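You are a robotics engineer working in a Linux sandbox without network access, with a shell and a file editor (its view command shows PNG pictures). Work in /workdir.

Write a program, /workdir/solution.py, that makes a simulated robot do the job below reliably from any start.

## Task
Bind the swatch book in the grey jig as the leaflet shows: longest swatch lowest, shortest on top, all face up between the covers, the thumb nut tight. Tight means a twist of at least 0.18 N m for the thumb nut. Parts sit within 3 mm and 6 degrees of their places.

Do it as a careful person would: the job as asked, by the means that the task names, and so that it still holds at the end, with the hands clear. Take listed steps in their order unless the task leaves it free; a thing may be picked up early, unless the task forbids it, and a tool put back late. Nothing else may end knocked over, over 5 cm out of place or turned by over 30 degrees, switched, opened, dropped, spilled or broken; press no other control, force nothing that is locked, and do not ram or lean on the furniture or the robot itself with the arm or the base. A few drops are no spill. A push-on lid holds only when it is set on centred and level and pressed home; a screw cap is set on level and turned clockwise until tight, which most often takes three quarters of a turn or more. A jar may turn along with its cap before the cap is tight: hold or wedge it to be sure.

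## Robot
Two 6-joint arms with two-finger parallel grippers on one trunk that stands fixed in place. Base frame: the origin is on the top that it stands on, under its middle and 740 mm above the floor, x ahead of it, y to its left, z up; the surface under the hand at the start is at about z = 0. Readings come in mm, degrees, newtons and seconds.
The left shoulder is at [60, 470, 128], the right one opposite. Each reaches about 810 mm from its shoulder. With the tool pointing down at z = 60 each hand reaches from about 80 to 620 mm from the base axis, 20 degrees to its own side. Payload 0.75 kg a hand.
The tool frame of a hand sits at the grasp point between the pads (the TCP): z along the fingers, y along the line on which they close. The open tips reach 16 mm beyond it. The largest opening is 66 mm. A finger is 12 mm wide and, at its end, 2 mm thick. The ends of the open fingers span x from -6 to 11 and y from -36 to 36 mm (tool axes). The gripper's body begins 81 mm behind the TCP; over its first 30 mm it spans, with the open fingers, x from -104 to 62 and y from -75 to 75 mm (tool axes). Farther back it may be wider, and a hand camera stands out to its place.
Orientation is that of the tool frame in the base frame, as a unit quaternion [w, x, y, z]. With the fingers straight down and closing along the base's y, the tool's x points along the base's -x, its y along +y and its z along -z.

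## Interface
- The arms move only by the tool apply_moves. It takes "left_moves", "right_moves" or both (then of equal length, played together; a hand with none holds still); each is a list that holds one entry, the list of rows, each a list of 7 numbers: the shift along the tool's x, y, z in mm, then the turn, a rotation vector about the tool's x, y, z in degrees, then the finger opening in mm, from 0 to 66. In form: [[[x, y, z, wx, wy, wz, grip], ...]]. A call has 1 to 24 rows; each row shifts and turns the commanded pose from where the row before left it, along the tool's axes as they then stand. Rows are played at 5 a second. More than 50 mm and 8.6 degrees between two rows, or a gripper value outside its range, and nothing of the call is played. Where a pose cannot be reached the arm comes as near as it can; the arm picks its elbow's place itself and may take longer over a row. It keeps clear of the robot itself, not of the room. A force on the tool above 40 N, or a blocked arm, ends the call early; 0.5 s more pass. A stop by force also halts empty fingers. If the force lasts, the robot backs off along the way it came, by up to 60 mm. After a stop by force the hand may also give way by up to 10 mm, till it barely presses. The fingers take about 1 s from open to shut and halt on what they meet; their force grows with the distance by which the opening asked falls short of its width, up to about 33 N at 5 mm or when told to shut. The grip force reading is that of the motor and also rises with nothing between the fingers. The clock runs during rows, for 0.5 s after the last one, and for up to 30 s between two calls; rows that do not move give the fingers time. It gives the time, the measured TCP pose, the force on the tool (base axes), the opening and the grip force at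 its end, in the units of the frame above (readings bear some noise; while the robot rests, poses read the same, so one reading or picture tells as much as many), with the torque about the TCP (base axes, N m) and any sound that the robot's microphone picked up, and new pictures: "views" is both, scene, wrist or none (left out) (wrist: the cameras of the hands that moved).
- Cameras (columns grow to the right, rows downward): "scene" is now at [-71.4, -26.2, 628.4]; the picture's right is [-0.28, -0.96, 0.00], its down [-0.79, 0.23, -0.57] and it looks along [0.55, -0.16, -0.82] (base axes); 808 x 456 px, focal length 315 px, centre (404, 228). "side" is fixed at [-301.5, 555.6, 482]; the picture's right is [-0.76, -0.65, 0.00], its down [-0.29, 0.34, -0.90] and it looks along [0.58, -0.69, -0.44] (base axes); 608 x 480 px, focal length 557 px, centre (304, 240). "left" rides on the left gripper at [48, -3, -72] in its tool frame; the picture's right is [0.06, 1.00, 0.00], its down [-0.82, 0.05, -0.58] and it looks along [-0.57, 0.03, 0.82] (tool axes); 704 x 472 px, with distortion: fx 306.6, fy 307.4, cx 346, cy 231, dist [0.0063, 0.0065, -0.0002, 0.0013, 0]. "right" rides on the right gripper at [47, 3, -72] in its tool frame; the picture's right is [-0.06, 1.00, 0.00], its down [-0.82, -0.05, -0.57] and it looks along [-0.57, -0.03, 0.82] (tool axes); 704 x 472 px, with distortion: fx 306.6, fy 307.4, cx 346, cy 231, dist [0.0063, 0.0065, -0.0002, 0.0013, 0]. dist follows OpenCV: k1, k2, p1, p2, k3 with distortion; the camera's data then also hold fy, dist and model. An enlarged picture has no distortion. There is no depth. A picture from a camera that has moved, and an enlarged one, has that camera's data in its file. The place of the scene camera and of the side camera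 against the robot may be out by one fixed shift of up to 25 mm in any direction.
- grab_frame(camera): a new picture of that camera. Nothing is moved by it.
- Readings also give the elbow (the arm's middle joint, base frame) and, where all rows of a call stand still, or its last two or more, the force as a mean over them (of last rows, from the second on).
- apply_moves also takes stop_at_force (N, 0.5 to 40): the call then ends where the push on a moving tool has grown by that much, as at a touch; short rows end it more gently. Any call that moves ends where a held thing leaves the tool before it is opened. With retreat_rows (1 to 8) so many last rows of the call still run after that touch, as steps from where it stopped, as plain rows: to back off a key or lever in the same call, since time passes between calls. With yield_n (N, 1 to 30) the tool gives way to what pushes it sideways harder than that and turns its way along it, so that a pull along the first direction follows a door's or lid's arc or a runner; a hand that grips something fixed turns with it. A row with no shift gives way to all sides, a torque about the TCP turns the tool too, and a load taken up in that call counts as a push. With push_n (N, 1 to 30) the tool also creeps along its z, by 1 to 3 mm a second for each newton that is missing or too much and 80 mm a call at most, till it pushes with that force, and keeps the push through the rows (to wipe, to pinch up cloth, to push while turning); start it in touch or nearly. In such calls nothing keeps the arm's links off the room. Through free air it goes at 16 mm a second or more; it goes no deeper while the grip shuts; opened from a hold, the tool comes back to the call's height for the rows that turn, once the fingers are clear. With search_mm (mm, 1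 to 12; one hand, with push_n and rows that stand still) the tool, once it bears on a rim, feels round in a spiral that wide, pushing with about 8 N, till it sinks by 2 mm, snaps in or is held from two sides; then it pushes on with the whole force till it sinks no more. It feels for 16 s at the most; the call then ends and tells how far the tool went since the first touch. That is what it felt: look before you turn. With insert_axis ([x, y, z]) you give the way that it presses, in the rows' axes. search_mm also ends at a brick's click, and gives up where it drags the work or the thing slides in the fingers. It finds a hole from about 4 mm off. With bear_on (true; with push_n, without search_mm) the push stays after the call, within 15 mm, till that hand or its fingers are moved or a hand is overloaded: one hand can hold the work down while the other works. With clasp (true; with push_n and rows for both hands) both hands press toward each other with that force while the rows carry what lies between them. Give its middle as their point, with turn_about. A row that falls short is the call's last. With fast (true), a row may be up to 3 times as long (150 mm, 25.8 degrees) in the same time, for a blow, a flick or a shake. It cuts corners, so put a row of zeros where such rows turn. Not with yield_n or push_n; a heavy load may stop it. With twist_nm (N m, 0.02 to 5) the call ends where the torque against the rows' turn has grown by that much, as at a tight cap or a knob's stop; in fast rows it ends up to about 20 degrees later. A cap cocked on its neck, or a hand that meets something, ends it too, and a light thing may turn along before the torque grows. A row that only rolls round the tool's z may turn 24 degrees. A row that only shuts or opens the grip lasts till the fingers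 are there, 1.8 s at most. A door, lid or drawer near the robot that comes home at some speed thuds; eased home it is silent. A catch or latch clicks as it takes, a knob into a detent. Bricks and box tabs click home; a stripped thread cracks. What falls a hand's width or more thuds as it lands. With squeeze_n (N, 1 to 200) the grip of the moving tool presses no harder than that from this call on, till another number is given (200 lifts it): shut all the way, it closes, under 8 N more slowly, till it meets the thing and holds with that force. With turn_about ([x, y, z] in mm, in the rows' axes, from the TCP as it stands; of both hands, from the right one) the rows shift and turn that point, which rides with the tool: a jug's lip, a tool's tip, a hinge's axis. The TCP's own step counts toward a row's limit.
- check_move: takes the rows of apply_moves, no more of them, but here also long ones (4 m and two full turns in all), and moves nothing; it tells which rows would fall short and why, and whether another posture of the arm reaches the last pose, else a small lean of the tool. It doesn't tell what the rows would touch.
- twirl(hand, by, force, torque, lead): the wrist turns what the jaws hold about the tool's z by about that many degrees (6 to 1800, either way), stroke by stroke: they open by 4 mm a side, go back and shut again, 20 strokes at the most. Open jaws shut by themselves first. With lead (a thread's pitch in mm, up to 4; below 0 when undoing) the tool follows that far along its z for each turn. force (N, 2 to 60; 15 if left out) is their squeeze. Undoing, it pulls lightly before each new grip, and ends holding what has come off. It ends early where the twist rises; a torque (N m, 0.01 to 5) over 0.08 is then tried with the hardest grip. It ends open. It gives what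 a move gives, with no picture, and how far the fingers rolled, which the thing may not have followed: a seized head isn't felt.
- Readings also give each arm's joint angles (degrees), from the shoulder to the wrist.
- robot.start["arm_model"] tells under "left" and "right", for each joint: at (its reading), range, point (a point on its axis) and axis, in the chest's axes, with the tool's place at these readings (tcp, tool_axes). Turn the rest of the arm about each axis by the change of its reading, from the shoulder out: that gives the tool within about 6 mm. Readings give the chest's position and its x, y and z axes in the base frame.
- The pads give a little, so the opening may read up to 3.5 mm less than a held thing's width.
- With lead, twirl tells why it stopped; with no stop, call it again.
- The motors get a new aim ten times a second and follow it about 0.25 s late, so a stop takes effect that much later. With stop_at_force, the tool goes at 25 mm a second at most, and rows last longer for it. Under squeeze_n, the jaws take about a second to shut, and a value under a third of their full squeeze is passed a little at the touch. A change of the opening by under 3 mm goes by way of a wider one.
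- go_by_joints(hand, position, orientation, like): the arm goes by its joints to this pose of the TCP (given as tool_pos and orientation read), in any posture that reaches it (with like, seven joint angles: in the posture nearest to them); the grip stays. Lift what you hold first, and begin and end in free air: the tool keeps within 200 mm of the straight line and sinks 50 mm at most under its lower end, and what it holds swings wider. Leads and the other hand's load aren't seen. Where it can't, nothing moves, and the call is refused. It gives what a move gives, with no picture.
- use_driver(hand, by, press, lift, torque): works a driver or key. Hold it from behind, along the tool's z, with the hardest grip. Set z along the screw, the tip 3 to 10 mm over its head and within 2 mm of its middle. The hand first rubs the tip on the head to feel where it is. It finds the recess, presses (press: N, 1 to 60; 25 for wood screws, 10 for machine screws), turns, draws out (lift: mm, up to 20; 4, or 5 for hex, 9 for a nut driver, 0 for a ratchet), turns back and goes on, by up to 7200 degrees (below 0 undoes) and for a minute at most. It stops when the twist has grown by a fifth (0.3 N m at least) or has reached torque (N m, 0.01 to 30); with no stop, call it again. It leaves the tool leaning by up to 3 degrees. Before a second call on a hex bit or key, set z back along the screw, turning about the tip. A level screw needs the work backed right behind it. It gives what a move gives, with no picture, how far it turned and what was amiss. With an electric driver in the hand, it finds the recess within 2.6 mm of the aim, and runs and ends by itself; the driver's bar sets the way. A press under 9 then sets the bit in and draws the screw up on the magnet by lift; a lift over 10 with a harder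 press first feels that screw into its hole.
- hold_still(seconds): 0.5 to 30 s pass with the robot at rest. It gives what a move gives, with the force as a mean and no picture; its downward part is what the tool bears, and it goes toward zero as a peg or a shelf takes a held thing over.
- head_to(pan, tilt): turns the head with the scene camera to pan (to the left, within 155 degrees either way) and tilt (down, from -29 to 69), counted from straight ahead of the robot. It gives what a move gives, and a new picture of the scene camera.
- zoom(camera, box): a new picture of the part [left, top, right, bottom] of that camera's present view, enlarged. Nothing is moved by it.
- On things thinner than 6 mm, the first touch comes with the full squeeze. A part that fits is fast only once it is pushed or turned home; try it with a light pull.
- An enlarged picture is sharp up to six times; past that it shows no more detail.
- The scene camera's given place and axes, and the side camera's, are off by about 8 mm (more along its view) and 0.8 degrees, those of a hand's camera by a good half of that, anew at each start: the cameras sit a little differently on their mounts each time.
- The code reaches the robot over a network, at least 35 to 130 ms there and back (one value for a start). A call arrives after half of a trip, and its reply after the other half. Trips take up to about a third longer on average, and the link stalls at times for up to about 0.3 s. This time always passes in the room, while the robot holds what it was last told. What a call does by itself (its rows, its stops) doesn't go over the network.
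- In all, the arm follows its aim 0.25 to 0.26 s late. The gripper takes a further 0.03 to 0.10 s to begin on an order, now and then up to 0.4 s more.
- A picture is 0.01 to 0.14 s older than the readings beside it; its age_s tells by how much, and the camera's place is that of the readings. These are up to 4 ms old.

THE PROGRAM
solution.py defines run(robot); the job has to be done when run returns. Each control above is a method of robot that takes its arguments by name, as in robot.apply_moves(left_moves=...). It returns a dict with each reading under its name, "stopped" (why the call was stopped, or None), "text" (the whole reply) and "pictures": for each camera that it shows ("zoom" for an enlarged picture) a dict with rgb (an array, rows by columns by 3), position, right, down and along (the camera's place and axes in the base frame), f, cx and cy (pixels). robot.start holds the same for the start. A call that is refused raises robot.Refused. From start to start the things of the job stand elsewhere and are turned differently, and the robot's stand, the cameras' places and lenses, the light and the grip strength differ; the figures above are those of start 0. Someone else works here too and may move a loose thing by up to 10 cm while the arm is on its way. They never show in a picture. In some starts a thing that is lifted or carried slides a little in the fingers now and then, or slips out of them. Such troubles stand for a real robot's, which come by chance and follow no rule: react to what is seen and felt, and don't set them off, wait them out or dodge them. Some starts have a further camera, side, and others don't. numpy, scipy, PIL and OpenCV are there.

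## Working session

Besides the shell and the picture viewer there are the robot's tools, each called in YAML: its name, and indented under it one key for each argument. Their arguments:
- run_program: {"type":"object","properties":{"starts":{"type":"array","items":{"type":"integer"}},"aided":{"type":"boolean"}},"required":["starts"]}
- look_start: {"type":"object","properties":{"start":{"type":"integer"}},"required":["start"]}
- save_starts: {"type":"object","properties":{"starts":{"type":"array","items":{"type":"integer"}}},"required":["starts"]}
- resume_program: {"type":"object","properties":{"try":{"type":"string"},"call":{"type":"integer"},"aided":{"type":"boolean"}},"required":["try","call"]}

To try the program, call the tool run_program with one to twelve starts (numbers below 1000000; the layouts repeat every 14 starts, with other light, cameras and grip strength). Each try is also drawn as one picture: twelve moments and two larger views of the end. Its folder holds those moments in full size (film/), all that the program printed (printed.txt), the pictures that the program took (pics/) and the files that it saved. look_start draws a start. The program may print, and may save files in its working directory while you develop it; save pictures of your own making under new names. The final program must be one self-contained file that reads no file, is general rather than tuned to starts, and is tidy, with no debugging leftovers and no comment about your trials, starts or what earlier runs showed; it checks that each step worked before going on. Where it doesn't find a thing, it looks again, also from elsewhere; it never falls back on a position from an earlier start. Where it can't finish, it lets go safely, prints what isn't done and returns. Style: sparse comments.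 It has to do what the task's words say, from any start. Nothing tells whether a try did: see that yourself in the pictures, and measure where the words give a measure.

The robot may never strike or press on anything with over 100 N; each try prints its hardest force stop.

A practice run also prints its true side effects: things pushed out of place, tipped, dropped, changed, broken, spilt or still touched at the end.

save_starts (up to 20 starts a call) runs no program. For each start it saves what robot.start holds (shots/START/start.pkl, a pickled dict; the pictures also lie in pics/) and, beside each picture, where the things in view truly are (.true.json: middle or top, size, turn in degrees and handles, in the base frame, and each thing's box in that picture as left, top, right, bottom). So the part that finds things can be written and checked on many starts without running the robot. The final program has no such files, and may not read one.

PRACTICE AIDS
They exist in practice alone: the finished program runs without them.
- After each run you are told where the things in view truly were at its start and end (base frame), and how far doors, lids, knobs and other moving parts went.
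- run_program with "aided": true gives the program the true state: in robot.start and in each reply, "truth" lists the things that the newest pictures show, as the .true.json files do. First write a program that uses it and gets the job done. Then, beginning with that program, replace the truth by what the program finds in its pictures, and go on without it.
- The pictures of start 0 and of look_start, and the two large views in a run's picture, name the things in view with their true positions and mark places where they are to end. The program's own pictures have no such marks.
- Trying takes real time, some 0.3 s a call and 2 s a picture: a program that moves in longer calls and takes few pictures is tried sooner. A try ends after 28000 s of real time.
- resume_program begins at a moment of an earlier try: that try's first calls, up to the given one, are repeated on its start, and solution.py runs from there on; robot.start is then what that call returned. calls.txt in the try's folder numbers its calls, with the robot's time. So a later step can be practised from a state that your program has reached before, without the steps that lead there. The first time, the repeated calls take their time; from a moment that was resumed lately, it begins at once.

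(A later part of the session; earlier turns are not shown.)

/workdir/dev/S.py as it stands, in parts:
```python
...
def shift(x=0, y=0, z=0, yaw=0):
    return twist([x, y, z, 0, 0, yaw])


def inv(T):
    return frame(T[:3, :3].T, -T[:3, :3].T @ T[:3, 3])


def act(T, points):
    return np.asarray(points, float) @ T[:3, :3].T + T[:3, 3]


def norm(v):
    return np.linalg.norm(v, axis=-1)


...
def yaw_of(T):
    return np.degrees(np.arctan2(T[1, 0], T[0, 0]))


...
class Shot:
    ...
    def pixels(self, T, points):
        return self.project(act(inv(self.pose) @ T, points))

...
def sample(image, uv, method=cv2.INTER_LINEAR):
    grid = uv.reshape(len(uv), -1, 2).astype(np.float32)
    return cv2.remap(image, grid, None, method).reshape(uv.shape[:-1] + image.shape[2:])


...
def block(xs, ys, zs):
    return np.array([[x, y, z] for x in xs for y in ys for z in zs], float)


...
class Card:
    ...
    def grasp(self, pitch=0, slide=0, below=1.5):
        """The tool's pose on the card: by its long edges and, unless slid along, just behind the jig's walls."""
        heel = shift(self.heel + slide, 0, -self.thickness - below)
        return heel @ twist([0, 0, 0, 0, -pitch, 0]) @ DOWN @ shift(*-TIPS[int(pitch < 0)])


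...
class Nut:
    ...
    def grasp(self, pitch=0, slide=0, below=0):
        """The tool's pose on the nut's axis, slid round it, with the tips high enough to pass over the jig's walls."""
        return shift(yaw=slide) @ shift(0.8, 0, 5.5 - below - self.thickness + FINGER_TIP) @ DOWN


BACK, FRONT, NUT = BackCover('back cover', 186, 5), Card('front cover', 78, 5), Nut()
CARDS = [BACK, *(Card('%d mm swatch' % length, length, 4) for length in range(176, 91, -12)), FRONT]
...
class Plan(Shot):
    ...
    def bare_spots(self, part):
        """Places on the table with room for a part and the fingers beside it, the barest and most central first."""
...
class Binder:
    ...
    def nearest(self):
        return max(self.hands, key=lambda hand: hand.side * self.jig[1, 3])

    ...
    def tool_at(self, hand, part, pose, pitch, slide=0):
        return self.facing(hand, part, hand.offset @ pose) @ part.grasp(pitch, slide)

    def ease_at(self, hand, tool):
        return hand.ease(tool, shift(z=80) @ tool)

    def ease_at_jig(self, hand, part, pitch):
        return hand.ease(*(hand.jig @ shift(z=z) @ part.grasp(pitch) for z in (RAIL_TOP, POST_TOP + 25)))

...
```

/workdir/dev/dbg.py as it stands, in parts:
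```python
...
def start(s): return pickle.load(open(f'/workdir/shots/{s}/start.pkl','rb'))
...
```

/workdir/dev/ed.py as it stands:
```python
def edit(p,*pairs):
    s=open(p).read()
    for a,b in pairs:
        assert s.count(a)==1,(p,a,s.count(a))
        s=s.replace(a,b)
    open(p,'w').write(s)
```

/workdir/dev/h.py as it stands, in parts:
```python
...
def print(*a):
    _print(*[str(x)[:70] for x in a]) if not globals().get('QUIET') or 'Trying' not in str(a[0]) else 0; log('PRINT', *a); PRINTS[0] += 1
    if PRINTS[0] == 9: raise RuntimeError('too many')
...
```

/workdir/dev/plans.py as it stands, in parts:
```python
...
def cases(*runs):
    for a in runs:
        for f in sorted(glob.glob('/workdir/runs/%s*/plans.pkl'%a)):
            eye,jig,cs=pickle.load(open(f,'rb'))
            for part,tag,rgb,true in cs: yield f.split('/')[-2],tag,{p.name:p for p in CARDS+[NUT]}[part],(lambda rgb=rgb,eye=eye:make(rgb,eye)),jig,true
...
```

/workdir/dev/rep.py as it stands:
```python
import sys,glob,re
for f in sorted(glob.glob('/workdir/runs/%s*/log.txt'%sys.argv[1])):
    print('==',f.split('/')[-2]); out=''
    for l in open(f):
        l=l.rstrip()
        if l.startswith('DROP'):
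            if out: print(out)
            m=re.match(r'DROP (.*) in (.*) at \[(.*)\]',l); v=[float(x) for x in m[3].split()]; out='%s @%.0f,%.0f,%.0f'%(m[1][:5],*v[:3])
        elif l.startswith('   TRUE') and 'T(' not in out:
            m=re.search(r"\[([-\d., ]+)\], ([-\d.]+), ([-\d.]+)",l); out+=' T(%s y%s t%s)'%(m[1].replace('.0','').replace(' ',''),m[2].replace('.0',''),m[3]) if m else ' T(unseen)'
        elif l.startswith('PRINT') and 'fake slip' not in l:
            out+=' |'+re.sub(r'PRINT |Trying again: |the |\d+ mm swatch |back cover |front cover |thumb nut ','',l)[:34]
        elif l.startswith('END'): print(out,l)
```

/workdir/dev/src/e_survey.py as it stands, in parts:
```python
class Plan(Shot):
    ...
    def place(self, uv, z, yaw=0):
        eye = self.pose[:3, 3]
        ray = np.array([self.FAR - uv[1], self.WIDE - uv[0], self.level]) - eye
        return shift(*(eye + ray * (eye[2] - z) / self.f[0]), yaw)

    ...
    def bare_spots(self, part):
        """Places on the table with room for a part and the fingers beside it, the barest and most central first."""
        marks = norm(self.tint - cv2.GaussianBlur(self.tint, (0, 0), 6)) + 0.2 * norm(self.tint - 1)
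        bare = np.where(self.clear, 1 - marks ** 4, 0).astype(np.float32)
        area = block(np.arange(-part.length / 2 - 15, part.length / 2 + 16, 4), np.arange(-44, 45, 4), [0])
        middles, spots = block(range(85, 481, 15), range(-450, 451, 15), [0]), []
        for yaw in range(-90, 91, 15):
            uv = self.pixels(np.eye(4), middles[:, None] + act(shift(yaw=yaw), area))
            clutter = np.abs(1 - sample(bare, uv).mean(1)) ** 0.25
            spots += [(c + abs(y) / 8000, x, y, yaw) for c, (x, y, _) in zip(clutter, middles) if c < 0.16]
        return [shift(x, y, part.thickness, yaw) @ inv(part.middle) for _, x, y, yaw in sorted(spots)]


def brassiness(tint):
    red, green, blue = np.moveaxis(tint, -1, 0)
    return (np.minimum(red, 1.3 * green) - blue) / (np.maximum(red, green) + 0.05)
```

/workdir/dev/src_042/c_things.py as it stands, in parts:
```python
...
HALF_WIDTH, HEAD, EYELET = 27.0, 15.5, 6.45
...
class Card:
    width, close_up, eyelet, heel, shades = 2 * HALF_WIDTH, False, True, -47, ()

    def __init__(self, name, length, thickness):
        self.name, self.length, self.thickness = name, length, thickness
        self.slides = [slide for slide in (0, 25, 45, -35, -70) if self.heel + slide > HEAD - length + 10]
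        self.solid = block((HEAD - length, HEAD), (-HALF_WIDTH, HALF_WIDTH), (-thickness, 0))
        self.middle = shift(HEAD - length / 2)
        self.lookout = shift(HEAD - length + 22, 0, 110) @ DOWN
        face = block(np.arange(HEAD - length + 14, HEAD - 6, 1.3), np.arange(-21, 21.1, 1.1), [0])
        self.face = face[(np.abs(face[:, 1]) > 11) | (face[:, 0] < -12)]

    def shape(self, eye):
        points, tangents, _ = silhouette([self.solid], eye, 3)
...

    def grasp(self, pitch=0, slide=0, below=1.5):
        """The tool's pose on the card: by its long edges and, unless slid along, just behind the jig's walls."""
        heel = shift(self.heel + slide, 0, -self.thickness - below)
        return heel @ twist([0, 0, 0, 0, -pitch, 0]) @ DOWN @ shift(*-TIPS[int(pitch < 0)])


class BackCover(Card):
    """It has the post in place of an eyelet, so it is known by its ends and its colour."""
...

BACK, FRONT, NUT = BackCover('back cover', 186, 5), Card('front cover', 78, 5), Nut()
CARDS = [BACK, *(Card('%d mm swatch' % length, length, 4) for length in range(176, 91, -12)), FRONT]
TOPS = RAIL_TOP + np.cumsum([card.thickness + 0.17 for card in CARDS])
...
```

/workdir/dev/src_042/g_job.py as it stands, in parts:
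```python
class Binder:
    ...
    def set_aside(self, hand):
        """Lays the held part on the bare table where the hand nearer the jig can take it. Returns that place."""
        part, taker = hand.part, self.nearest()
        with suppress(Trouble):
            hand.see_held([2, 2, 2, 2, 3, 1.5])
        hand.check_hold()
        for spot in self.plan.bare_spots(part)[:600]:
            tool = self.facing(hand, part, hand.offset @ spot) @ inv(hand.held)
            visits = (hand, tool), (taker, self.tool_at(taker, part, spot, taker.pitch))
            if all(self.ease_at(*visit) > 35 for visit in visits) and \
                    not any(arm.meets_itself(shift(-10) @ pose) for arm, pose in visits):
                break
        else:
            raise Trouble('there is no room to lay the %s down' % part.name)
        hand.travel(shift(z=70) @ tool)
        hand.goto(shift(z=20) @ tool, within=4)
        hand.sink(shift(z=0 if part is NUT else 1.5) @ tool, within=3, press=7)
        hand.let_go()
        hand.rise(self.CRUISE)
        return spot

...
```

View /workdir/pics/m.png

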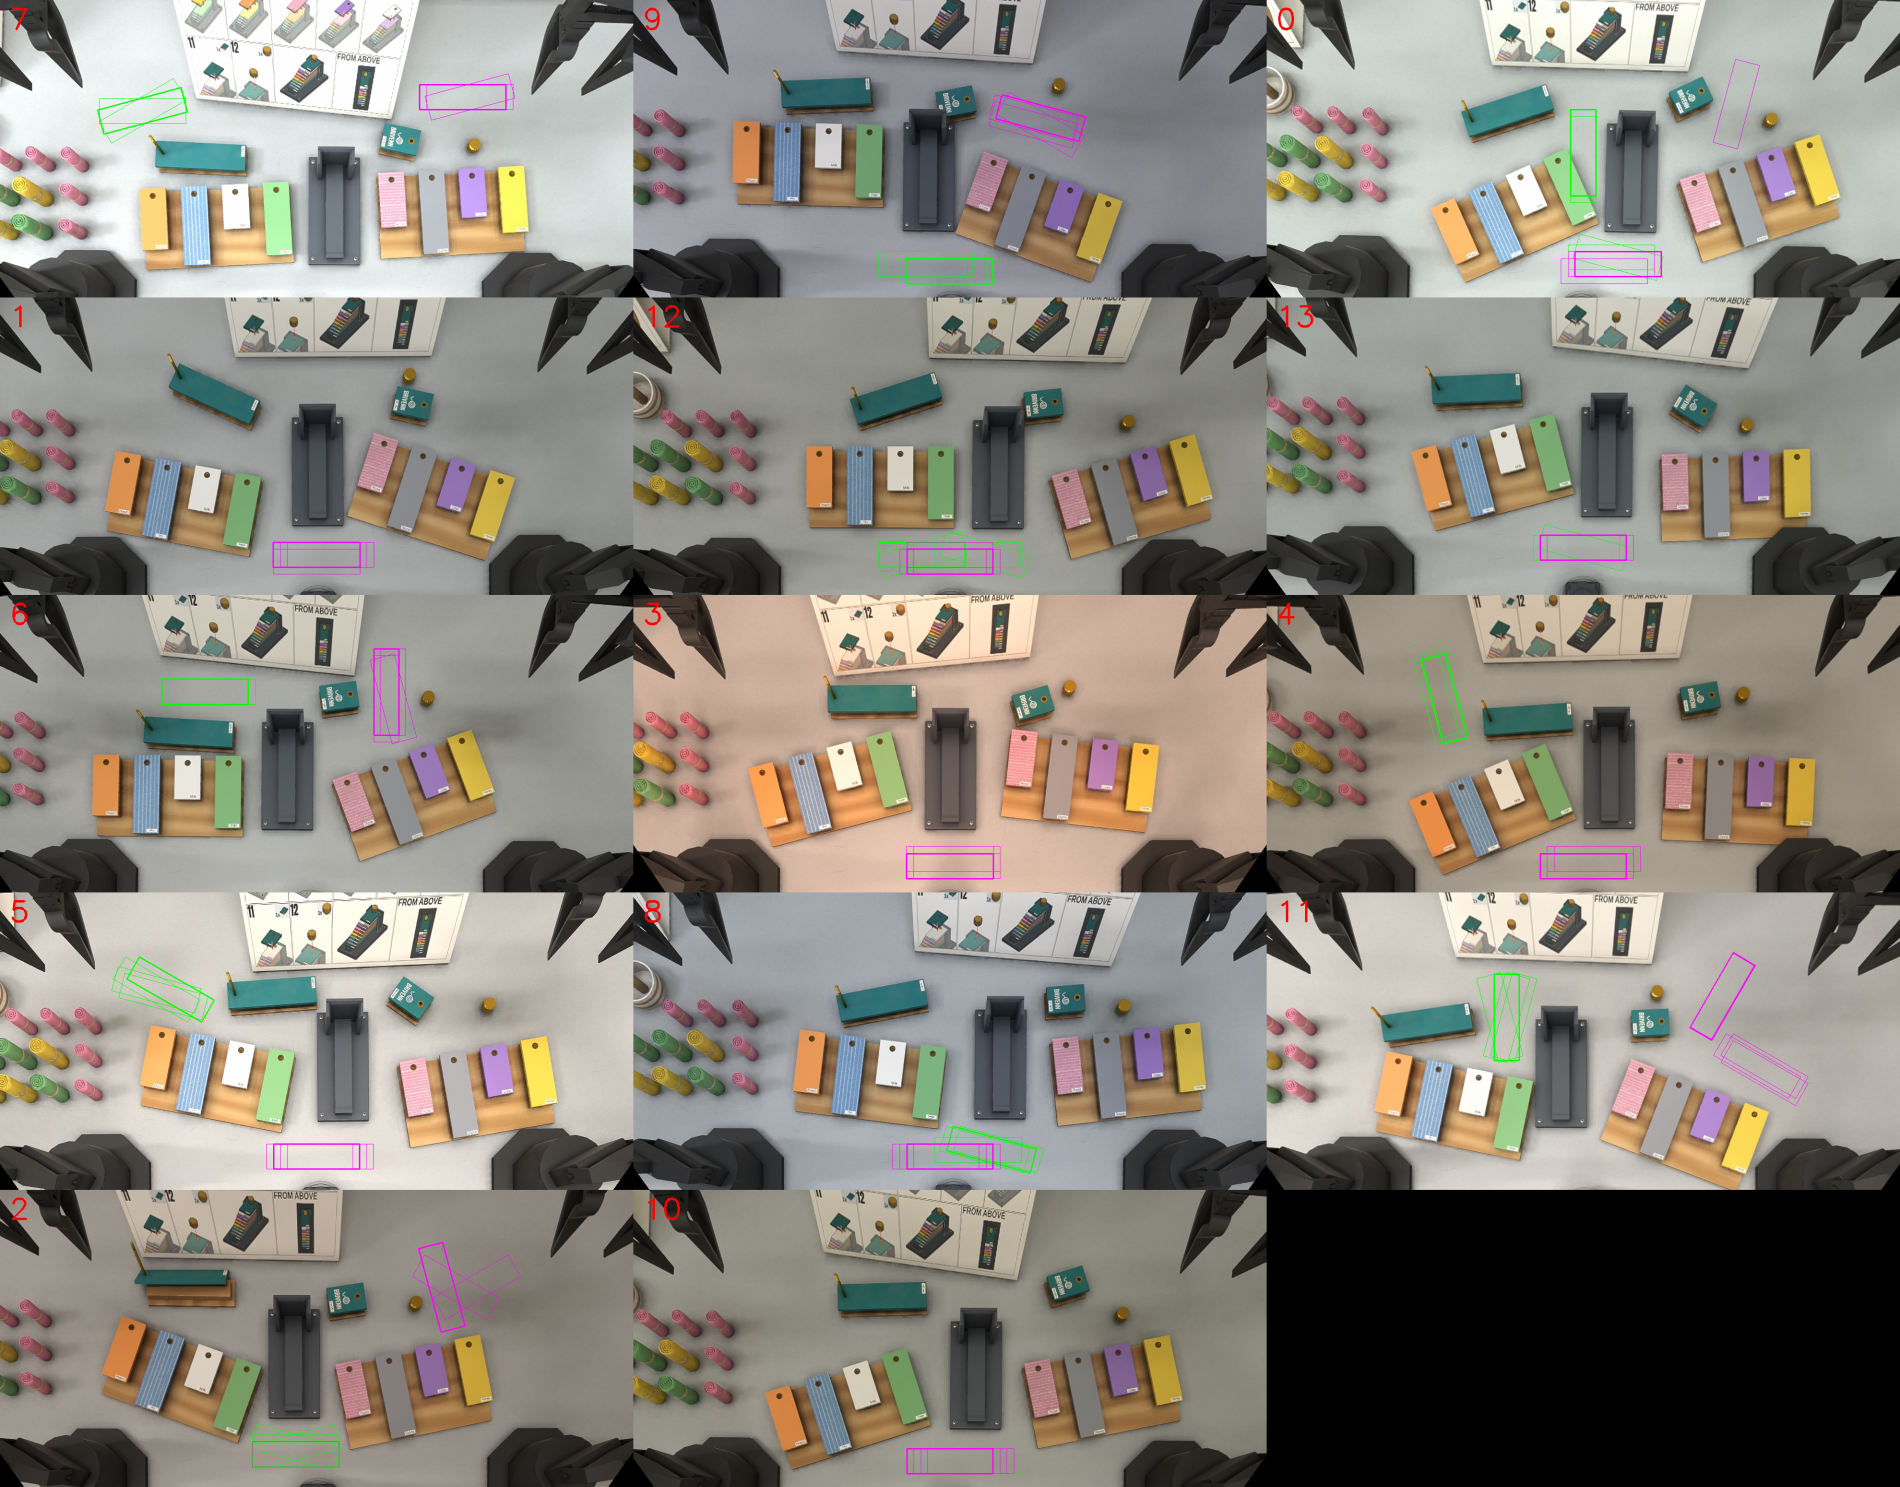

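```bash
cd /workdir/runs; for d in 038_* 039_start{0,8,12}; do echo $d $(grep SPOT $d/log.txt | head -7 | awk '{gsub(/[\[\]]/," "); printf "(%d,%d,%d) ", $2,$3,$7}'); done; cd ../dev; cat > t52.py <<'E'
from plans import *
class R: pass
seen=set()
for run,tag,part,mk,jig,true in cases('041','039','038','037'):
    lay=int(run.split('start')[1])%14
    if tag!='first' or lay not in (0,8,12): continue
    r=R(); r.start=start(lay); b=Binder(r); b.jig=jig; b.plan=p=mk()
    for h in b.hands:
        h.jig=jig; h.pitch=next((pitch for pitch, least in ((0, 42), (10, 42), (20, 28)) if b.ease_at_jig(h, CARDS[1], pitch) > least), None)
    marks = norm(p.tint - cv2.GaussianBlur(p.tint, (0, 0), 6)) + 0.2 * norm(p.tint - 1); marks = np.where(p.clear, marks, 1).astype(np.float32)
    area = block(np.arange(-BACK.length / 2 - 15, BACK.length / 2 + 16, 4), np.arange(-44, 45, 4), [0])
    spots=p.bare_spots(BACK); h=b.hands[0]; taker=b.nearest(); ok=[]
    for k,spot in enumerate(spots):
        m=spot@BACK.middle
        if abs(m[1,3])>160 : continue
        if b.ease_at(h,spot@BACK.grasp(0))>35 and b.ease_at(taker,b.tool_at(taker,BACK,spot,taker.pitch))>35:
            ok.append('%d:(%d,%d,%d) %.3f'%(k,m[0,3],m[1,3],round(yaw_of(m)),(sample(marks,p.pixels(m@shift(z=-5),area))**4).mean()**.25))
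    print(run,len(ok),ok[:9])
E
timeout 550 python3 t52.py
```

```text
038_start102
038_start113
038_start124 (128,-16,-80) (126,-20,-80) (123,122,80) (120,-15,-80)
038_start135
038_start146
038_start157
038_start168 (128,-136,-80) (126,-39,80) (123,-92,-80)
038_start179 (124,83,80) (100,-15,0)
038_start190 (128,-13,80) (126,-24,80) (138,2,80) (153,-19,-40) (145,-150,20)
038_start201
038_start212 (115,-15,80)
038_start223
039_start0 (127,-33,80)
039_start8 (128,-28,80) (141,-39,80) (125,-90,80)
039_start12 (126,-39,80)
039_start0 8 ['260:(355,0,0) 0.126', '272:(130,-60,-90) 0.120', '302:(340,0,0) 0.137', '313:(130,-75,75) 0.131', '339:(130,-60,75) 0.140', '371:(340,0,15) 0.154', '378:(130,-45,75) 0.148', '409:(130,-30,75) 0.154']
039_start12 12 ['60:(130,60,90) 0.074', '131:(130,-60,-90) 0.078', '288:(130,60,-75) 0.126', '298:(130,-75,75) 0.126', '309:(130,-60,75) 0.134', '316:(130,75,-75) 0.135', '327:(130,-45,75) 0.143', '328:(130,45,-75) 0.139', '340:(130,-90,75) 0.136']
039_start8 26 ['26:(130,-90,75) 0.059', '39:(130,-105,75) 0.059', '42:(130,-75,75) 0.063', '180:(130,-60,-90) 0.069', '183:(130,60,90) 0.072', '229:(130,45,-75) 0.118', '230:(130,60,-75) 0.117', '231:(145,-60,-90) 0.121', '233:(145,-45,-90) 0.124']
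038_start124 6 ['188:(130,60,90) 0.082', '252:(130,-60,-90) 0.090', '366:(130,45,-75) 0.131', '416:(130,-30,75) 0.146', '432:(130,-15,75) 0.152', '450:(130,-45,75) 0.153']
038_start168 2 ['300:(130,-60,-90) 0.132', '323:(340,0,15) 0.152']
038_start190 8 ['65:(130,-75,75) 0.071', '159:(130,-60,75) 0.102', '160:(130,-60,-90) 0.102', '178:(130,60,-75) 0.116', '210:(130,60,90) 0.131', '263:(130,75,-75) 0.145', '267:(130,45,75) 0.150', '270:(130,60,75) 0.148']
037_start14 12 ['217:(130,-105,75) 0.095', '246:(130,-60,-90) 0.112', '252:(130,-90,75) 0.113', '284:(130,-75,75) 0.126', '310:(130,-60,75) 0.135', '330:(130,-45,75) 0.143', '358:(145,-60,-90) 0.145', '365:(130,-30,75) 0.149', '372:(355,0,0) 0.156']
037_start22 2 ['215:(130,-60,-90) 0.138', '306:(130,-75,75) 0.153']
037_start26 47 ['22:(130,60,90) 0.066', '69:(130,-60,-90) 0.071', '114:(145,0,-90) 0.086', '115:(145,0,90) 0.086', '124:(145,-15,-90) 0.085', '125:(145,-15,90) 0.085', '131:(145,15,-90) 0.086', '132:(145,15,90) 0.086', '135:(130,60,-75) 0.077']
```

```bash
cd /workdir/dev; python3 - <<'E'
from ed import edit
s=open('src/e_survey.py').read()
a=s.index('        marks = norm(self.tint - cv2.GaussianBlur'); b=s.index('\n\ndef brassiness')
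s=s[:a]+'''        marks = norm(self.tint - cv2.GaussianBlur(self.tint, (0, 0), 6)) + 0.2 * norm(self.tint - 1) + self.tint.std(2)
        bare = np.where(self.clear, 1 - marks ** 4, 0)
        middles, spots = block(range(85, 481, 15), range(-450, 451, 15), [0]), []
        for yaw in range(-90, 91, 10):
            along, across, _ = act(shift(yaw=-yaw), block(*[range(-120, 121)] * 2, [0])).T.reshape(3, 241, 241)
            area = (np.abs(along) < part.length / 2 + 15) & (np.abs(across) < 45)
            share = cv2.filter2D(bare, -1, area / area.sum(), borderType=cv2.BORDER_CONSTANT)
            clutter = np.abs(1 - sample(share, self.pixels(np.eye(4), middles))) ** 0.25
            spots += [(c + abs(y) / 8000, x, y, yaw) for c, (x, y, _) in zip(clutter, middles) if c < 0.2]
        return [shift(x, y, part.thickness, yaw) @ inv(part.middle) for _, x, y, yaw in sorted(spots)]
'''+s[b:]
open('src/e_survey.py','w').write(s)
edit('src/g_job.py',('''        """Lays the held part on the bare table where the hand nearer the jig can take it. Returns that place."""
        part, taker = hand.part, self.nearest()
''','''        """Lays the held part on the bare table, where a hand that reaches the jig can take it. Returns that place."""
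        part, taker = hand.part, self.nearest() if hand.pitch is None else hand
'''),('self.plan.bare_spots(part)[:600]','self.plan.bare_spots(part)'))
E
python3 build.py; sed -i 's/ + 0.2 \* norm(p.tint - 1);/ + 0.2 * norm(p.tint - 1) + p.tint.std(2);/' t52.py; timeout 550 python3 t52.py
```

```text
039_start0 27 ['9:(115,-45,-80) 0.078', '11:(115,-30,-80) 0.080', '19:(115,-59,-80) 0.078', '35:(115,-74,-80) 0.077', '45:(115,-15,-80) 0.084', '51:(115,-90,80) 0.077', '54:(115,-105,80) 0.075', '270:(115,-75,80) 0.096', '309:(115,0,-80) 0.127']
039_start12 50 ['42:(115,0,-80) 0.092', '53:(115,15,-80) 0.091', '59:(115,0,80) 0.094', '62:(115,-15,-80) 0.092', '69:(115,15,80) 0.092', '70:(115,30,-80) 0.091', '79:(115,30,80) 0.091', '80:(115,45,-80) 0.089', '83:(115,45,80) 0.090']
039_start8 71 ['0:(115,0,-80) 0.075', '1:(115,15,-80) 0.074', '4:(115,30,-80) 0.073', '5:(115,-15,-80) 0.075', '10:(115,45,-80) 0.073', '16:(115,0,80) 0.080', '23:(115,60,-80) 0.073', '24:(130,0,-80) 0.080', '28:(115,-30,-80) 0.076']
038_start124 31 ['166:(115,60,-80) 0.089', '268:(115,75,-80) 0.089', '278:(115,45,-80) 0.089', '292:(115,-60,80) 0.108', '293:(115,59,80) 0.098', '296:(115,-75,80) 0.106', '297:(115,-90,80) 0.103', '299:(115,-45,80) 0.112', '300:(115,105,-80) 0.103']
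038_start168 17 ['10:(115,-59,-80) 0.072', '11:(115,-74,-80) 0.070', '30:(115,-45,-80) 0.075', '47:(115,-105,80) 0.071', '251:(115,-30,-80) 0.082', '258:(115,-90,80) 0.079', '327:(115,-75,80) 0.128', '378:(115,-15,-80) 0.159', '432:(115,-60,80) 0.165']
038_start190 46 ['0:(115,0,-80) 0.083', '2:(115,-15,-80) 0.083', '4:(115,15,-80) 0.084', '9:(115,-30,-80) 0.082', '17:(115,-45,-80) 0.082', '22:(115,30,-80) 0.084', '35:(115,-59,-80) 0.082', '40:(115,45,-80) 0.084', '52:(115,-75,80) 0.082']
037_start14 28 ['21:(115,-45,-80) 0.080', '24:(115,-30,-80) 0.082', '37:(115,-59,-80) 0.080', '81:(115,-74,-80) 0.082', '101:(115,-90,80) 0.081', '123:(115,-105,80) 0.081', '268:(115,-15,-80) 0.094', '277:(130,-105,80) 0.098', '293:(115,-75,80) 0.119']
037_start22 31 ['40:(115,-90,80) 0.084', '42:(115,-74,-80) 0.085', '48:(115,-105,80) 0.084', '99:(115,0,-80) 0.091', '123:(115,-15,-80) 0.091', '141:(115,-30,-80) 0.090', '145:(115,-45,-80) 0.089', '151:(115,15,-80) 0.100', '160:(115,-75,80) 0.088']
037_start26 106 ['30:(115,0,-80) 0.087', '36:(115,0,80) 0.087', '40:(115,15,80) 0.086', '42:(115,15,-80) 0.086', '51:(115,30,80) 0.084', '56:(130,60,90) 0.081', '61:(115,-15,-80) 0.087', '65:(115,30,-80) 0.085', '72:(115,45,80) 0.083']
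```

```bash
cd /workdir/dev; python3 rep.py 039 | cut -c1-260; python3 rep.py 041 | cut -c1-300
```

```text
== 039_start0
back  @-244,68,22 T(122,-105,27 y-8 t0) |this is not 176 mm swatch
176 m @2,0,97 |does not go in
164 m @-245,44,66 T(122,-113,2 y-10 t0) |this is not 164 mm swatch
152 m @-3,12,100 T(293,-34,10 y-80 t10)
140 m @37,-289,96 T(319,-484,18 y-72 t0)
128 m @-248,39,22 T(120,-105,2 y-9 t0)
116 m @-86,-132,96 T(245,-244,18 y-71 t0)
104 m @3,1,95 T(341,-105,67 y-90 t17) |this is not 104 mm swatch |right hand cannot reach there
92 mm @1,-1,98 T(345,-100,56 y-90 t0) |does not lie square |does not lie square |does not lie square |does not lie square |does not lie square |^^^^^^^^^^^^^^^^^^^^^^^^^^ END real 2530 calls 1575
== 039_start1
back  @40,87,99 T(379,112,42 y-56 t3)
176 m @-4,-19,93 T(287,-73,19 y-98 t15)
164 m @1,-0,89 T(310,4,57 y-89 t18) |this is not 164 mm swatch |this is not 164 mm swatch |this is not 164 mm swatch |this is not 164 mm swatch |this is not 164 mm swatch |this is not 164 mm swatch |^^^^^^^^^^^^^^^^^^^^^^^^^^ END real 712 calls 256
== 039_start12
back  @-29,200,98 T(312,73,48 y-51 t0)
176 m @1,-0,87 |has slipped out
164 m @-42,295,96 T(268,192,18 y-90 t0)
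152 m @-1,-2,69 |has slipped out
140 m @4,-12,94 T(339,-164,10 y-89 t16) |this is not 140 mm swatch |this is not 140 mm swatch |this is not 140 mm swatch |this is not 140 mm swatch |this is not 140 mm swatch |this is not 140 mm swatch |^^^^^^^^^^^^^^^^^^^^^^^^^^ END real 782 calls 337
== 039_start13
back  @70,246,96 T(393,188,34 y6 t18) |fingers missed back cover |fingers missed back cover |fingers missed back cover |this is not 176 mm swatch
176 m @0,-0,83 |has slipped out
164 m @-70,287,93 T(243,222,18 y-77 t0)
152 m @-0,4,101 T(302,7,19 y-83 t19) |right hand cannot reach there |fingers missed 152 mm swatch |fingers missed 152 mm swatch |fingers missed 152 mm swatch |fingers missed 152 mm swatch |right hand cannot reach there |^^^^^^^^^^^^^^^^^^^^^^^^^^ END real 1073
== 039_start146
back  @17,186,96 T(369,226,45 y-16 t4)
176 m @1,2,90 T(306,50,48 y-89 t14) |this is not 176 mm swatch |this is not 176 mm swatch |this is not 176 mm swatch
164 m @-1,-0,94 T(308,54,56 y-89 t18) |this is not 164 mm swatch |this is not 164 mm swatch |this is not 164 mm swatch |this is not 164 mm swatch |this is not 164 mm swatch |this is not 164 mm swatch |^^^^^^^^^^^^^^^^^^^^^^^^^^ END real 833 calls 330
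== 039_start3
back  @63,131,100 T(406,107,68 y-29 t17)
176 m @-9,-110,92 T(297,-201,15 y-95 t15) |fingers missed 176 mm swatch |fingers missed 176 mm swatch |fingers missed 176 mm swatch |fingers missed 176 mm swatch |fingers missed 176 mm swatch |fingers missed 176 mm swatch |^^^^^^^^^^^^^^^^^^^^^^^^^^ END real 7
== 039_start4
back  @1,5,99 T(289,16,38 y-70 t11) |this is not 176 mm swatch
176 m @-3,-19,90 T(287,-122,8 y-90 t13)
164 m @-46,132,94 T(239,150,22 y-74 t0) |left hand cannot reach there
152 m @2,1,81 |has slipped out
140 m @-1,-6,90 T(336,-116,10 y-94 t14)
128 m @-43,115,94 T(257,133,22 y-81 t24) |is not where it was |this is not 128 mm swatch |is not where it was |this is not 128 mm swatch |is not where it was |this is not 128 mm swatch |^^^^^^^^^^^^^^^^^^^^^^^^^^ END real 1112 calls 497
== 039_start5
back  @65,178,95 T(425,92,42 y6 t15)
176 m @1,1,87 |has slipped out |is not in jig T(306,-49,48 y-90 t14) |this is not 176 mm swatch |this is not 176 mm swatch |this is not 176 mm swatch |does not lie square |does not lie square |^^^^^^^^^^^^^^^^^^^^^^^^^^ END real 891 calls 452
== 039_start6
back  @12,91,96 T(338,152,47 y-46 t4)
176 m @2,-0,80 |has slipped out
164 m @0,0,81 |has slipped out |is not where it was T(310,49,31 y-90 t0)
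152 m @0,-2,87 |has slipped out
140 m @-3,-239,95 T(317,-295,21 y-73 t5)
128 m @-59,378,95 T(271,423,18 y-91 t0)
116 m @-0,-0,86 |has slipped out
104 m @-36,-284,94 T(304,-246,18 y-70 t0)
92 mm @-12,50,93 T(310,176,18 y-90 t0)
front @86,-130,98 T(459,-59,19 y-172 t0)
thumb @-10,-191,101 T(406,-184,8 y-56 t0) |The swatch book is bound. END real 1690 calls 811
== 039_start7
back  @32,280,94 T(354,229,43 y-1 t0)
176 m @2,0,89 |has slipped out |is not in jig T(256,-52,48 y-89 t14) |this is not 176 mm swatch |this is not 176 mm swatch |this is not 176 mm swatch |this is not 176 mm swatch |this is not 176 mm swatch |^^^^^^^^^^^^^^^^^^^^^^^^^^ END real 613 calls 191
== 039_start8
back  @36,327,99 T(425,150,43 y11 t0)
176 m @-19,-128,93 T(273,-326,18 y-84 t0)
164 m @-43,315,96 T(269,220,18 y-97 t0)
152 m @-2,-1,92 |has slipped out |does not go in
140 m @-1,0,97 T(322,-99,54 y-89 t12) |this is not 140 mm swatch |this is not 140 mm swatch |this is not 140 mm swatch |this is not 140 mm swatch |this is not 140 mm swatch |this is not 140 mm swatch |^^^^^^^^^^^^^^^^^^^^^^^^^^ END real 1062 calls 558
== 039_start9
back  @2,2,98 T(304,66,72 y-82 t16) |is not where it was |left camera does not show jig |left camera does not show jig |is not to be seen |left camera does not show jig |is not to be seen |^^^^^^^^^^^^^^^^^^^^^^^^^^ END real 348 calls 105
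== 041_start7
back  @34,282,95 T(352,229,43 y0 t0) |left hand met something: stopped i |left hand met something: stopped i |fingers missed back cover |fingers missed back cover |fingers missed back cover |Not done: could not be fitted. Sti END real 653 calls 433
== 041_start9
back  @2,2,98 T(301,67,72 y-84 t16)
176 m @-12,-34,91 T(265,-43,22 y-97 t0)
164 m @0,0,88 |has slipped out
152 m @0,11,95 T(321,124,10 y-91 t6) |fingers missed 152 mm swatch |fingers missed 152 mm swatch |fingers missed 152 mm swatch |fingers missed 152 mm swatch |fingers missed 152 mm swatch |fingers missed 152 mm swatch |fingers missed 152 mm swatch |fingers missed 152 mm swatch |^^^^^^^^^^^^^^^^^^^^^^
```

```bash
cd /workdir/dev; python3 - <<'E'
from ed import edit
edit('src/c_things.py',
("    width, close_up, eyelet, heel, shades = 2 * HALF_WIDTH, False, True, -47, ()\n\n    def __init__(self, name, length, thickness):\n        self.name, self.length, self.thickness = name, length, thickness\n",
 "    width, close_up, eyelet, heel, shades = 2 * HALF_WIDTH, False, True, -47, ()\n\n    def __init__(self, name, length, thickness, bite):\n        self.name, self.length, self.thickness, self.bite = name, length, thickness, bite\n"),
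('''    def grasp(self, pitch=0, slide=0, below=1.5):
        """The tool's pose on the card: by its long edges and, unless slid along, just behind the jig's walls."""
        heel = shift(self.heel + slide, 0, -self.thickness - below)
''','''    def grasp(self, pitch=0, slide=0, below=5):
        """The tool's pose on the card: by its long edges and, unless slid along, just behind the jig's walls.
        The tips reach past its underside by the bite, or by as much as there is room for."""
        heel = shift(self.heel + slide, 0, -self.thickness - min(self.bite, below))
'''),
("BackCover('back cover', 186, 5), Card('front cover', 78, 5)","BackCover('back cover', 186, 5, 3.5), Card('front cover', 78, 5, 1.5)"),
("Card('%d mm swatch' % length, length, 4)","Card('%d mm swatch' % length, length, 4, 2.5)"))
E
grep -n "seize\|sink seize" /workdir/runs/041_start7/log.txt | sed -n 1,40p | cut -c1-250; grep -n "^add\|^DROP\|PRINT" /workdir/runs/041_start7/log.txt | cut -c1-200; grep -n "" /workdir/runs/041_start7/calls.txt | sed -n '88,100p' | cut -c1-120
```

```text
18:seize ['left', 'back cover'] call 23 t 66
20:    sink seize2/seize True -0.1,0.6,7.7 1.2,-0.4,4.5 0.6,-0.9,0.5 rot [-0.1  0.1 -0.1] F [1.3, 0.8, 1.4] elbow 105
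22:    sink seize2/seize True 0.8,-2.3,9.8 -0.9,1.2,5.5 -0.1,0.4,1.8 -0.0,0.3,0.4 rot [ 0.1  0.4 -0. ] F [0.5, -1.0, 2.1] elbow 105
44:seize ['left', 'back cover'] call 52 t 119
46:    sink seize2/seize True 0.2,1.5,6.5 -1.1,-1.0,3.6 0.3,-1.2,2.0 -0.1,-0.8,1.0 rot [-0.3 -0.4  0. ] F [1.2, -0.6, 2.2] elbow 106
48:    sink seize2/seize True 0.1,-2.1,10.1 -0.2,2.1,5.4 -0.6,0.2,0.9 rot [-0.6 -0.   0. ] F [1.7, -0.6, 1.1] elbow 107
66:seize ['left', 'back cover'] call 80 t 168
68:    sink seize2/seize True -0.3,0.3,6.5 0.1,0.8,2.4 0.3,0.5,1.2 -0.6,-1.8,0.5 rot [-0.4  0.1  0.1] F [-1.1, 0.1, 1.3] elbow 107
70:    sink seize2/seize True -0.4,-2.9,9.9 0.3,-0.1,6.5 -0.7,1.0,3.1 -0.5,0.6,0.2 0.6,0.5,-0.8 rot [-0.5 -0.  -0.4] F [1.0, -0.8, 0.5] elbow 108
89:seize ['left', 'back cover'] call 108 t 218
94:    sink seize2/seize False -1.4,-1.9,11.2 0.6,-2.8,11.4 5.7,-2.1,7.4 5.6,-1.6,6.3 6.5,-1.6,6.6 rot [-0.7 -2.  -0.1] F [0.6, 1.0, 7.9] elbow 128
97:    sink seize2/seize False 4.5,-1.4,14.2 5.8,-0.7,12.6 6.9,-1.3,11.2 7.2,-1.5,11.1 rot [-1.3 -1.4  0.4] F [1.0, 0.3, 6.6] elbow 128
98:TROUBLE in seize the fingers missed the back cover
114:seize ['left', 'back cover'] call 139 t 280
116:    sink seize2/seize False 1.1,1.7,7.5 1.2,-1.2,5.2 2.0,-2.2,3.6 2.7,-1.6,3.0 2.1,-1.7,2.4 1.9,-1.7,1.9 2.0,-1.7,1.6 1.6,-1.5,0.9 1.6,-1.8,0.8 rot [-0.3  0.5 -0.1] F [0.5, 3.0, 3.9] elbow 131
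118:    sink seize2/seize False -2.5,-3.4,9.5 -0.3,-2.8,8.0 1.6,-3.1,6.6 2.3,-3.0,5.8 3.5,-3.7,6.1 rot [ 0.2 -1.  -0.2] F [1.0, 0.8, 2.9] elbow 131
119:TROUBLE in seize the fingers missed the back cover
130:seize ['left', 'back cover'] call 172 t 331
132:    sink seize2/seize True -1.4,-0.4,6.8 0.9,-1.5,5.8 -0.1,-0.6,0.1 rot [-0.1 -0.4  0.2] F [0.3, -1.1, 1.4] elbow 135
134:    sink seize2/seize False -3.9,-1.6,8.9 -1.9,1.3,5.3 -1.2,1.0,3.4 -1.2,0.8,3.4 -1.2,0.7,3.6 -1.3,0.6,3.8 rot [-0.1 -1.8 -0.4] F [-1.6, 0.9, 10.7] elbow 137
135:TROUBLE in seize the fingers missed the back cover
146:seize ['left', 'back cover'] call 197 t 373
148:    sink seize2/seize True 1.2,1.7,5.9 0.5,1.2,3.1 -0.3,-1.0,1.1 -0.6,-0.2,0.3 rot [-0.3  0.3 -0.1] F [0.9, 0.2, 1.8] elbow 125
150:    sink seize2/seize False -4.1,-1.4,9.3 -2.0,0.5,7.3 -0.9,0.3,4.1 -0.8,0.1,3.9 -0.9,0.0,4.0 -1.2,0.1,3.8 rot [ 0.1 -1.1 -0.1] F [0.6, 1.4, 5.1] elbow 125
158:seize ['left', 'back cover'] call 229 t 414
160:    sink seize2/seize True 0.2,1.0,7.6 1.1,-0.4,3.2 0.7,-0.3,2.0 0.3,-0.3,0.4 rot [-0.6  0.6 -0.4] F [0.6, -2.4, 1.7] elbow 58
162:    sink seize2/seize True 3.0,-2.3,10.2 1.9,0.5,7.0 0.9,0.2,4.2 0.6,0.6,-0.3 0.2,0.3,-0.3 rot [-0.1  1.7  0.4] F [-0.8, 1.8, 2.4] elbow 58
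171:seize ['left', 'back cover'] call 257 t 448
173:    sink seize2/seize True 0.9,0.5,7.5 -0.2,-0.5,4.7 -0.2,-0.2,2.1 -0.4,0.1,-0.5 rot [-0.4  0.1 -0.1] F [0.4, -1.4, 1.7] elbow 82
175:    sink seize2/seize True -0.0,0.5,9.2 0.1,1.6,4.2 0.8,0.5,2.3 0.6,0.6,1.0 -0.7,-0.6,-1.5 -0.8,-0.4,-2.0 0.6,0.4,-2.4 rot [-0.4 -0.2 -0.2] F [-0.4, -0.3, 1.0] elbow 82
184:seize ['left', 'back cover'] call 288 t 488
186:    sink seize2/seize True 1.7,0.3,9.3 0.1,-0.6,6.4 -0.1,-0.1,2.9 -0.6,0.7,0.3 rot [-0.3 -0.1 -0.1] F [0.6, 0.0, 2.1] elbow 82
188:    sink seize2/seize True -0.7,1.0,10.4 -0.2,1.9,4.0 0.5,1.1,1.4 -1.1,-0.1,0.4 0.5,0.7,-0.8 -1.1,-0.4,-0.9 0.6,0.2,-1.2 rot [-0.7 -0.9 -0.4] F [1.6, -0.8, 2.1] elbow 83
197:seize ['left', 'back cover'] call 319 t 527
199:    sink seize2/seize True 2.5,1.2,8.3 -0.8,0.0,4.1 -0.2,-0.1,0.9 rot [-0.3  0.5 -0.2] F [-0.4, 0.5, 1.9] elbow 82
201:    sink seize2/seize True -0.2,0.5,10.7 0.1,1.3,6.0 0.8,-0.3,2.9 -0.3,-0.1,-0.2 rot [-0.4  0.3  0.3] F [0.2, -1.2, 1.7] elbow 82
210:seize ['left', 'back cover'] call 344 t 561
212:    sink seize2/seize True 1.3,1.3,7.3 0.5,1.0,2.1 0.1,-0.1,1.4 -1.1,-0.9,0.7 rot [-0.1  0.4 -0.1] F [1.2, -0.5, 1.9] elbow 81
214:    sink seize2/seize True -1.2,-0.4,10.5 -0.9,1.1,6.0 -0.2,0.3,2.0 -0.5,0.3,1.4 -0.6,0.4,1.2 -0.5,0.5,-0.6 rot [-0.1 -0.1  0.1] F [-0.3, 0.8, 1.8] elbow 82
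223:seize ['left', 'back cover'] call 373 t 600
7:add ['back cover'] call 14 t 39
25:DROP back cover in move/move at [ 33.9 282.4  95.2   1.4  -0.   67. ] call 35
29:PRINT Trying again: the left hand met something: fake slip
51:PRINT Trying again: the left hand met something: stopped in row 6 (left hand): the held thing left the tool; the commanded pose is now the measured one
73:PRINT Trying again: the left hand met something: stopped in row 6 (left hand): the held thing left the tool; the commanded pose is now the measured one
99:PRINT Trying again: the fingers missed the back cover
120:PRINT Trying again: the fingers missed the back cover
136:PRINT Trying again: the fingers missed the back cover
247:PRINT Not done: the back cover could not be fitted. Still to be fitted: back cover, 176 mm swatch, 164 mm swatch, 152 mm swatch, 140 mm swatch, 128 mm swatch, 116 mm swatch, 104 mm swatch, 92 mm s
88:88 179.8 s apply_moves
89:89 180.8 s apply_moves
90:90 181.8 s apply_moves
91:91 182.8 s apply_moves
92:92 184.6 s apply_moves
93:93 186.7 s apply_moves
94:94 188.5 s apply_moves
95:95 194.1 s apply_moves
96:96 196.1 s apply_moves
97:97 197.3 s head_to
98:98 197.4 s zoom
99:99 197.6 s zoom
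100:100 197.7 s zoom
```

```bash
cd /workdir/dev; sed -n '44,150p' /workdir/runs/041_start7/log.txt | grep -v "see_jig\|see_post\|POST\|recover\|way_for\|sight" | cut -c1-220
```

```text
seize ['left', 'back cover'] call 52 t 119
  #26 corrected/match back cover [356.6 310.6  23.3   1.2  -2.5  89.5] d [-12.3   2.4   1.2  -0.8  -2.3  -0.6] sup [1.0, 0.89, 0.0]
    sink seize2/seize True 0.2,1.5,6.5 -1.1,-1.0,3.6 0.3,-1.2,2.0 -0.1,-0.8,1.0 rot [-0.3 -0.4  0. ] F [1.2, -0.6, 2.2] elbow 106
  #27 corrected/match back cover [356.8 308.1  22.5   0.2  -0.5  89.4] d [-0.8 -0.7  1.1 -0.2 -0.4 -0.2] sup [1.0, 0.94, 0.0]
    sink seize2/seize True 0.1,-2.1,10.1 -0.2,2.1,5.4 -0.6,0.2,0.9 rot [-0.6 -0.   0. ] F [1.7, -0.6, 1.1] elbow 107
  STOPPED apply_moves stopped in row 6 (left hand): the held thing left the tool; the commanded pose is now the measured one
    mv rise/goto miss [-0.6 -0.5 -3.4] F [0.1, -0.6, 1.8] w 0.0 part [ 26.4 356.1  90.8  -0.3  -0.6  89.7]
PRINT Trying again: the left hand met something: stopped in row 6 (left hand): the held thing left the tool; the commanded pose is now the measured one
survey [] call 64 t 136
   TRUE [('back cover', [349.0, 231.0, 43.0], 1.0, 0)]
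   MAP 3
whereabouts ['back cover'] call 72 t 146
   PLACE [ 29.9 359.6  19.8   5.3   4.4  90.4]
   way left (10, 0) True
  #33 look_for/match back cover [350.6 319.2  14.8   0.    4.2  90.3] d [ 7.5  7.9 -5.7 -3.5  3.2 -0.2] sup [0.93, 0.94, 0.48]
seize ['left', 'back cover'] call 80 t 168
  #34 corrected/match back cover [353.3 312.7  23.2   0.9  -2.4  89.8] d [-11.7   2.6   1.1  -0.9  -2.1  -0.5] sup [0.99, 0.89, 0.0]
    sink seize2/seize True -0.3,0.3,6.5 0.1,0.8,2.4 0.3,0.5,1.2 -0.6,-1.8,0.5 rot [-0.4  0.1  0.1] F [-1.1, 0.1, 1.3] elbow 107
  #35 corrected/match back cover [353.3 310.1  22.4   0.3  -0.6  89.6] d [-1.1 -0.6  1.  -0.2 -0.5 -0.2] sup [1.0, 0.94, 0.0]
    sink seize2/seize True -0.4,-2.9,9.9 0.3,-0.1,6.5 -0.7,1.0,3.1 -0.5,0.6,0.2 0.6,0.5,-0.8 rot [-0.5 -0.  -0.4] F [1.0, -0.8, 0.5] elbow 108
  STOPPED apply_moves stopped in row 6 (left hand): the held thing left the tool; the commanded pose is now the measured one
    mv rise/goto miss [ 0.6  0.7 -1. ] F [-0.3, 0.3, 0.3] w 0.0 part [ 23.1 360.4  96.    1.   -0.7  90.4]
PRINT Trying again: the left hand met something: stopped in row 6 (left hand): the held thing left the tool; the commanded pose is now the measured one
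survey [] call 94 t 188
   TRUE [('back cover', [315.0, 237.0, 36.0], 0.0, 21)]
   MAP 4
whereabouts ['back cover'] call 101 t 196
   PLACE [  2.2 365.6  19.5  -0.8  -3.4  90.9]
   way left (10, 0) True
  #41 look_for/match back cover [326.9 328.6  -1.9  -3.8  -2.7  89.3] d [ 10.2   5.4 -21.3  -1.5   2.4  -1.4] sup [1.0, 0.35, 0.45]
  #42 look_for/match back cover [327.9 317.    2.5  -3.   -1.8  89.2] d [ -1.2   4.4 -16.6  -0.4   2.5  -1.5] sup [1.0, 0.11, 0.67]
seize ['left', 'back cover'] call 108 t 218
  #43 corrected/match back cover [328.  317.2  10.2  -0.2   0.7  89.1] d [-1.5 -7.2  5.2  0.3  0.5 -0.1] sup [0.96, 0.17, 0.0]
  #44 corrected/match back cover [328.4 316.6  11.5  -0.1  -0.1  88.8] d [-2.  -7.6  6.5 -0.1 -0.  -0.4] sup [0.97, 0.11, 0.0]
  #45 corrected/match back cover [327.9 317.1  10.2  -0.6   0.2  89.1] d [-1.6 -7.1  5.2 -0.2  0.5 -0.2] sup [0.97, 0.17, 0.0]
  #46 corrected/match back cover [325.5 322.9  11.2 -14.5  -8.4  90. ] d [  4.2  -4.6   6.2 -14.6   3.8   1.4] sup [1.0, 0.94, 0.0]
    sink seize2/seize False -1.4,-1.9,11.2 0.6,-2.8,11.4 5.7,-2.1,7.4 5.6,-1.6,6.3 6.5,-1.6,6.6 rot [-0.7 -2.  -0.1] F [0.6, 1.0, 7.9] elbow 128
  #47 corrected/match back cover [328.4 321.2  13.2 -15.   -8.7  87.5] d [-1.9 -3.3  1.1 -0.5  0.4 -2.5] sup [0.63, 0.72, 0.0]
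  #48 corrected/match back cover [328.4 321.2  13.1 -15.2  -8.8  87.5] d [-1.9 -3.2  1.  -0.7  0.5 -2.4] sup [0.59, 0.83, 0.0]
    sink seize2/seize False 4.5,-1.4,14.2 5.8,-0.7,12.6 6.9,-1.3,11.2 7.2,-1.5,11.1 rot [-1.3 -1.4  0.4] F [1.0, 0.3, 6.6] elbow 128
TROUBLE in seize the fingers missed the back cover
PRINT Trying again: the fingers missed the back cover
survey [] call 122 t 244
   TRUE [('back cover', [316.0, 236.0, 36.0], 0.0, 22)]
   MAP 5
whereabouts ['back cover'] call 130 t 254
   PLACE [  3.  365.2  17.   -9.9  -9.8  89.2]
   way left (0, 0) True
  #54 look_for/match back cover [328.3 326.3   5.5 -15.5 -13.5  88.4] d [  9.    6.4 -10.2  -6.    1.1  -0. ] sup [0.98, 1.0, 0.45]
seize ['left', 'back cover'] call 139 t 280
  #55 corrected/match back cover [328.7 313.3  15.4 -16.4 -15.6  87.8] d [-13.2  -3.6   9.   -2.   -0.6  -0.6] sup [0.96, 0.89, 0.0]
    sink seize2/seize False 1.1,1.7,7.5 1.2,-1.2,5.2 2.0,-2.2,3.6 2.7,-1.6,3.0 2.1,-1.7,2.4 1.9,-1.7,1.9 2.0,-1.7,1.6 1.6,-1.5,0.9 1.6,-1.8,0.8 rot [-0.3  0.5 -0.1] F [0.5, 3.0, 3.9] elbow 131
  #56 corrected/match back cover [329.4 313.3  15.8 -16.5 -16.   87.8] d [ 0.  -0.8  0.1 -0.3 -0.2 -0. ] sup [1.0, 0.94, 0.0]
    sink seize2/seize False -2.5,-3.4,9.5 -0.3,-2.8,8.0 1.6,-3.1,6.6 2.3,-3.0,5.8 3.5,-3.7,6.1 rot [ 0.2 -1.  -0.2] F [1.0, 0.8, 2.9] elbow 131
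TROUBLE in seize the fingers missed the back cover
PRINT Trying again: the fingers missed the back cover
survey [] call 159 t 306
   TRUE [('back cover', [318.0, 235.0, 35.0], -1.0, 22)]
   MAP 6
whereabouts ['back cover'] call 167 t 316
   PLACE [  7.7 364.1  15.  -10.4 -11.7  88.5]
   way left (0, 25) False
  #59 look_for/match back cover [330.4 325.2   6.2 -16.1 -14.9  87.7] d [ 8.7  8.5 -6.9 -5.7  1.6 -0. ] sup [1.0, 0.95, 0.5]
seize ['left', 'back cover'] call 172 t 331
  #60 corrected/match back cover [330.6 312.5  15.1 -16.4 -16.2  87.1] d [-12.7  -3.5   8.1  -1.1  -0.5  -0.6] sup [1.0, 0.89, 0.0]
    sink seize2/seize True -1.4,-0.4,6.8 0.9,-1.5,5.8 -0.1,-0.6,0.1 rot [-0.1 -0.4  0.2] F [0.3, -1.1, 1.4] elbow 135
  #61 corrected/match back cover [331.2 311.8  15.9 -16.6 -16.5  87. ] d [-0.7 -0.9  0.6 -0.3 -0.1 -0. ] sup [1.0, 0.89, 0.0]
    sink seize2/seize False -3.9,-1.6,8.9 -1.9,1.3,5.3 -1.2,1.0,3.4 -1.2,0.8,3.4 -1.2,0.7,3.6 -1.3,0.6,3.8 rot [-0.1 -1.8 -0.4] F [-1.6, 0.9, 10.7] elbow 137
TROUBLE in seize the fingers missed the back cover
PRINT Trying again: the fingers missed the back cover
survey [] call 186 t 352
   TRUE [('back cover', [327.0, 236.0, 36.0], -4.0, 20)]
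   MAP 7
whereabouts ['back cover'] call 193 t 360
   PLACE [ 19.9 365.1  12.4 -13.4 -12.7  85.1]
   way left (0, -35) False
  #64 look_for/match back cover [344.3 317.8  11.9 -15.8 -13.4  84.3] d [ 0.2  4.7  1.  -2.1  1.1 -0.3] sup [1.0, 1.0]
seize ['left', 'back cover'] call 197 t 373
  #65 corrected/match back cover [344.7 311.9  15.2 -15.5 -14.4  83.8] d [-5.9 -1.9  2.8 -0.5 -0.8 -0.6] sup [1.0, 0.89, 0.0]
    sink seize2/seize True 1.2,1.7,5.9 0.5,1.2,3.1 -0.3,-1.0,1.1 -0.6,-0.2,0.3 rot [-0.3  0.3 -0.1] F [0.9, 0.2, 1.8] elbow 125
  #66 corrected/match back cover [345.  311.7  15.2 -15.7 -14.4  83.8] d [-0.1 -0.3 -0.1 -0.1  0.1  0. ] sup [1.0, 0.94, 0.0]
    sink seize2/seize False -4.1,-1.4,9.3 -2.0,0.5,7.3 -0.9,0.3,4.1 -0.8,0.1,3.9 -0.9,0.0,4.0 -1.2,0.1,3.8 rot [ 0.1 -1.1 -0.1] F [0.6, 1.4, 5.1] elbow 125
```

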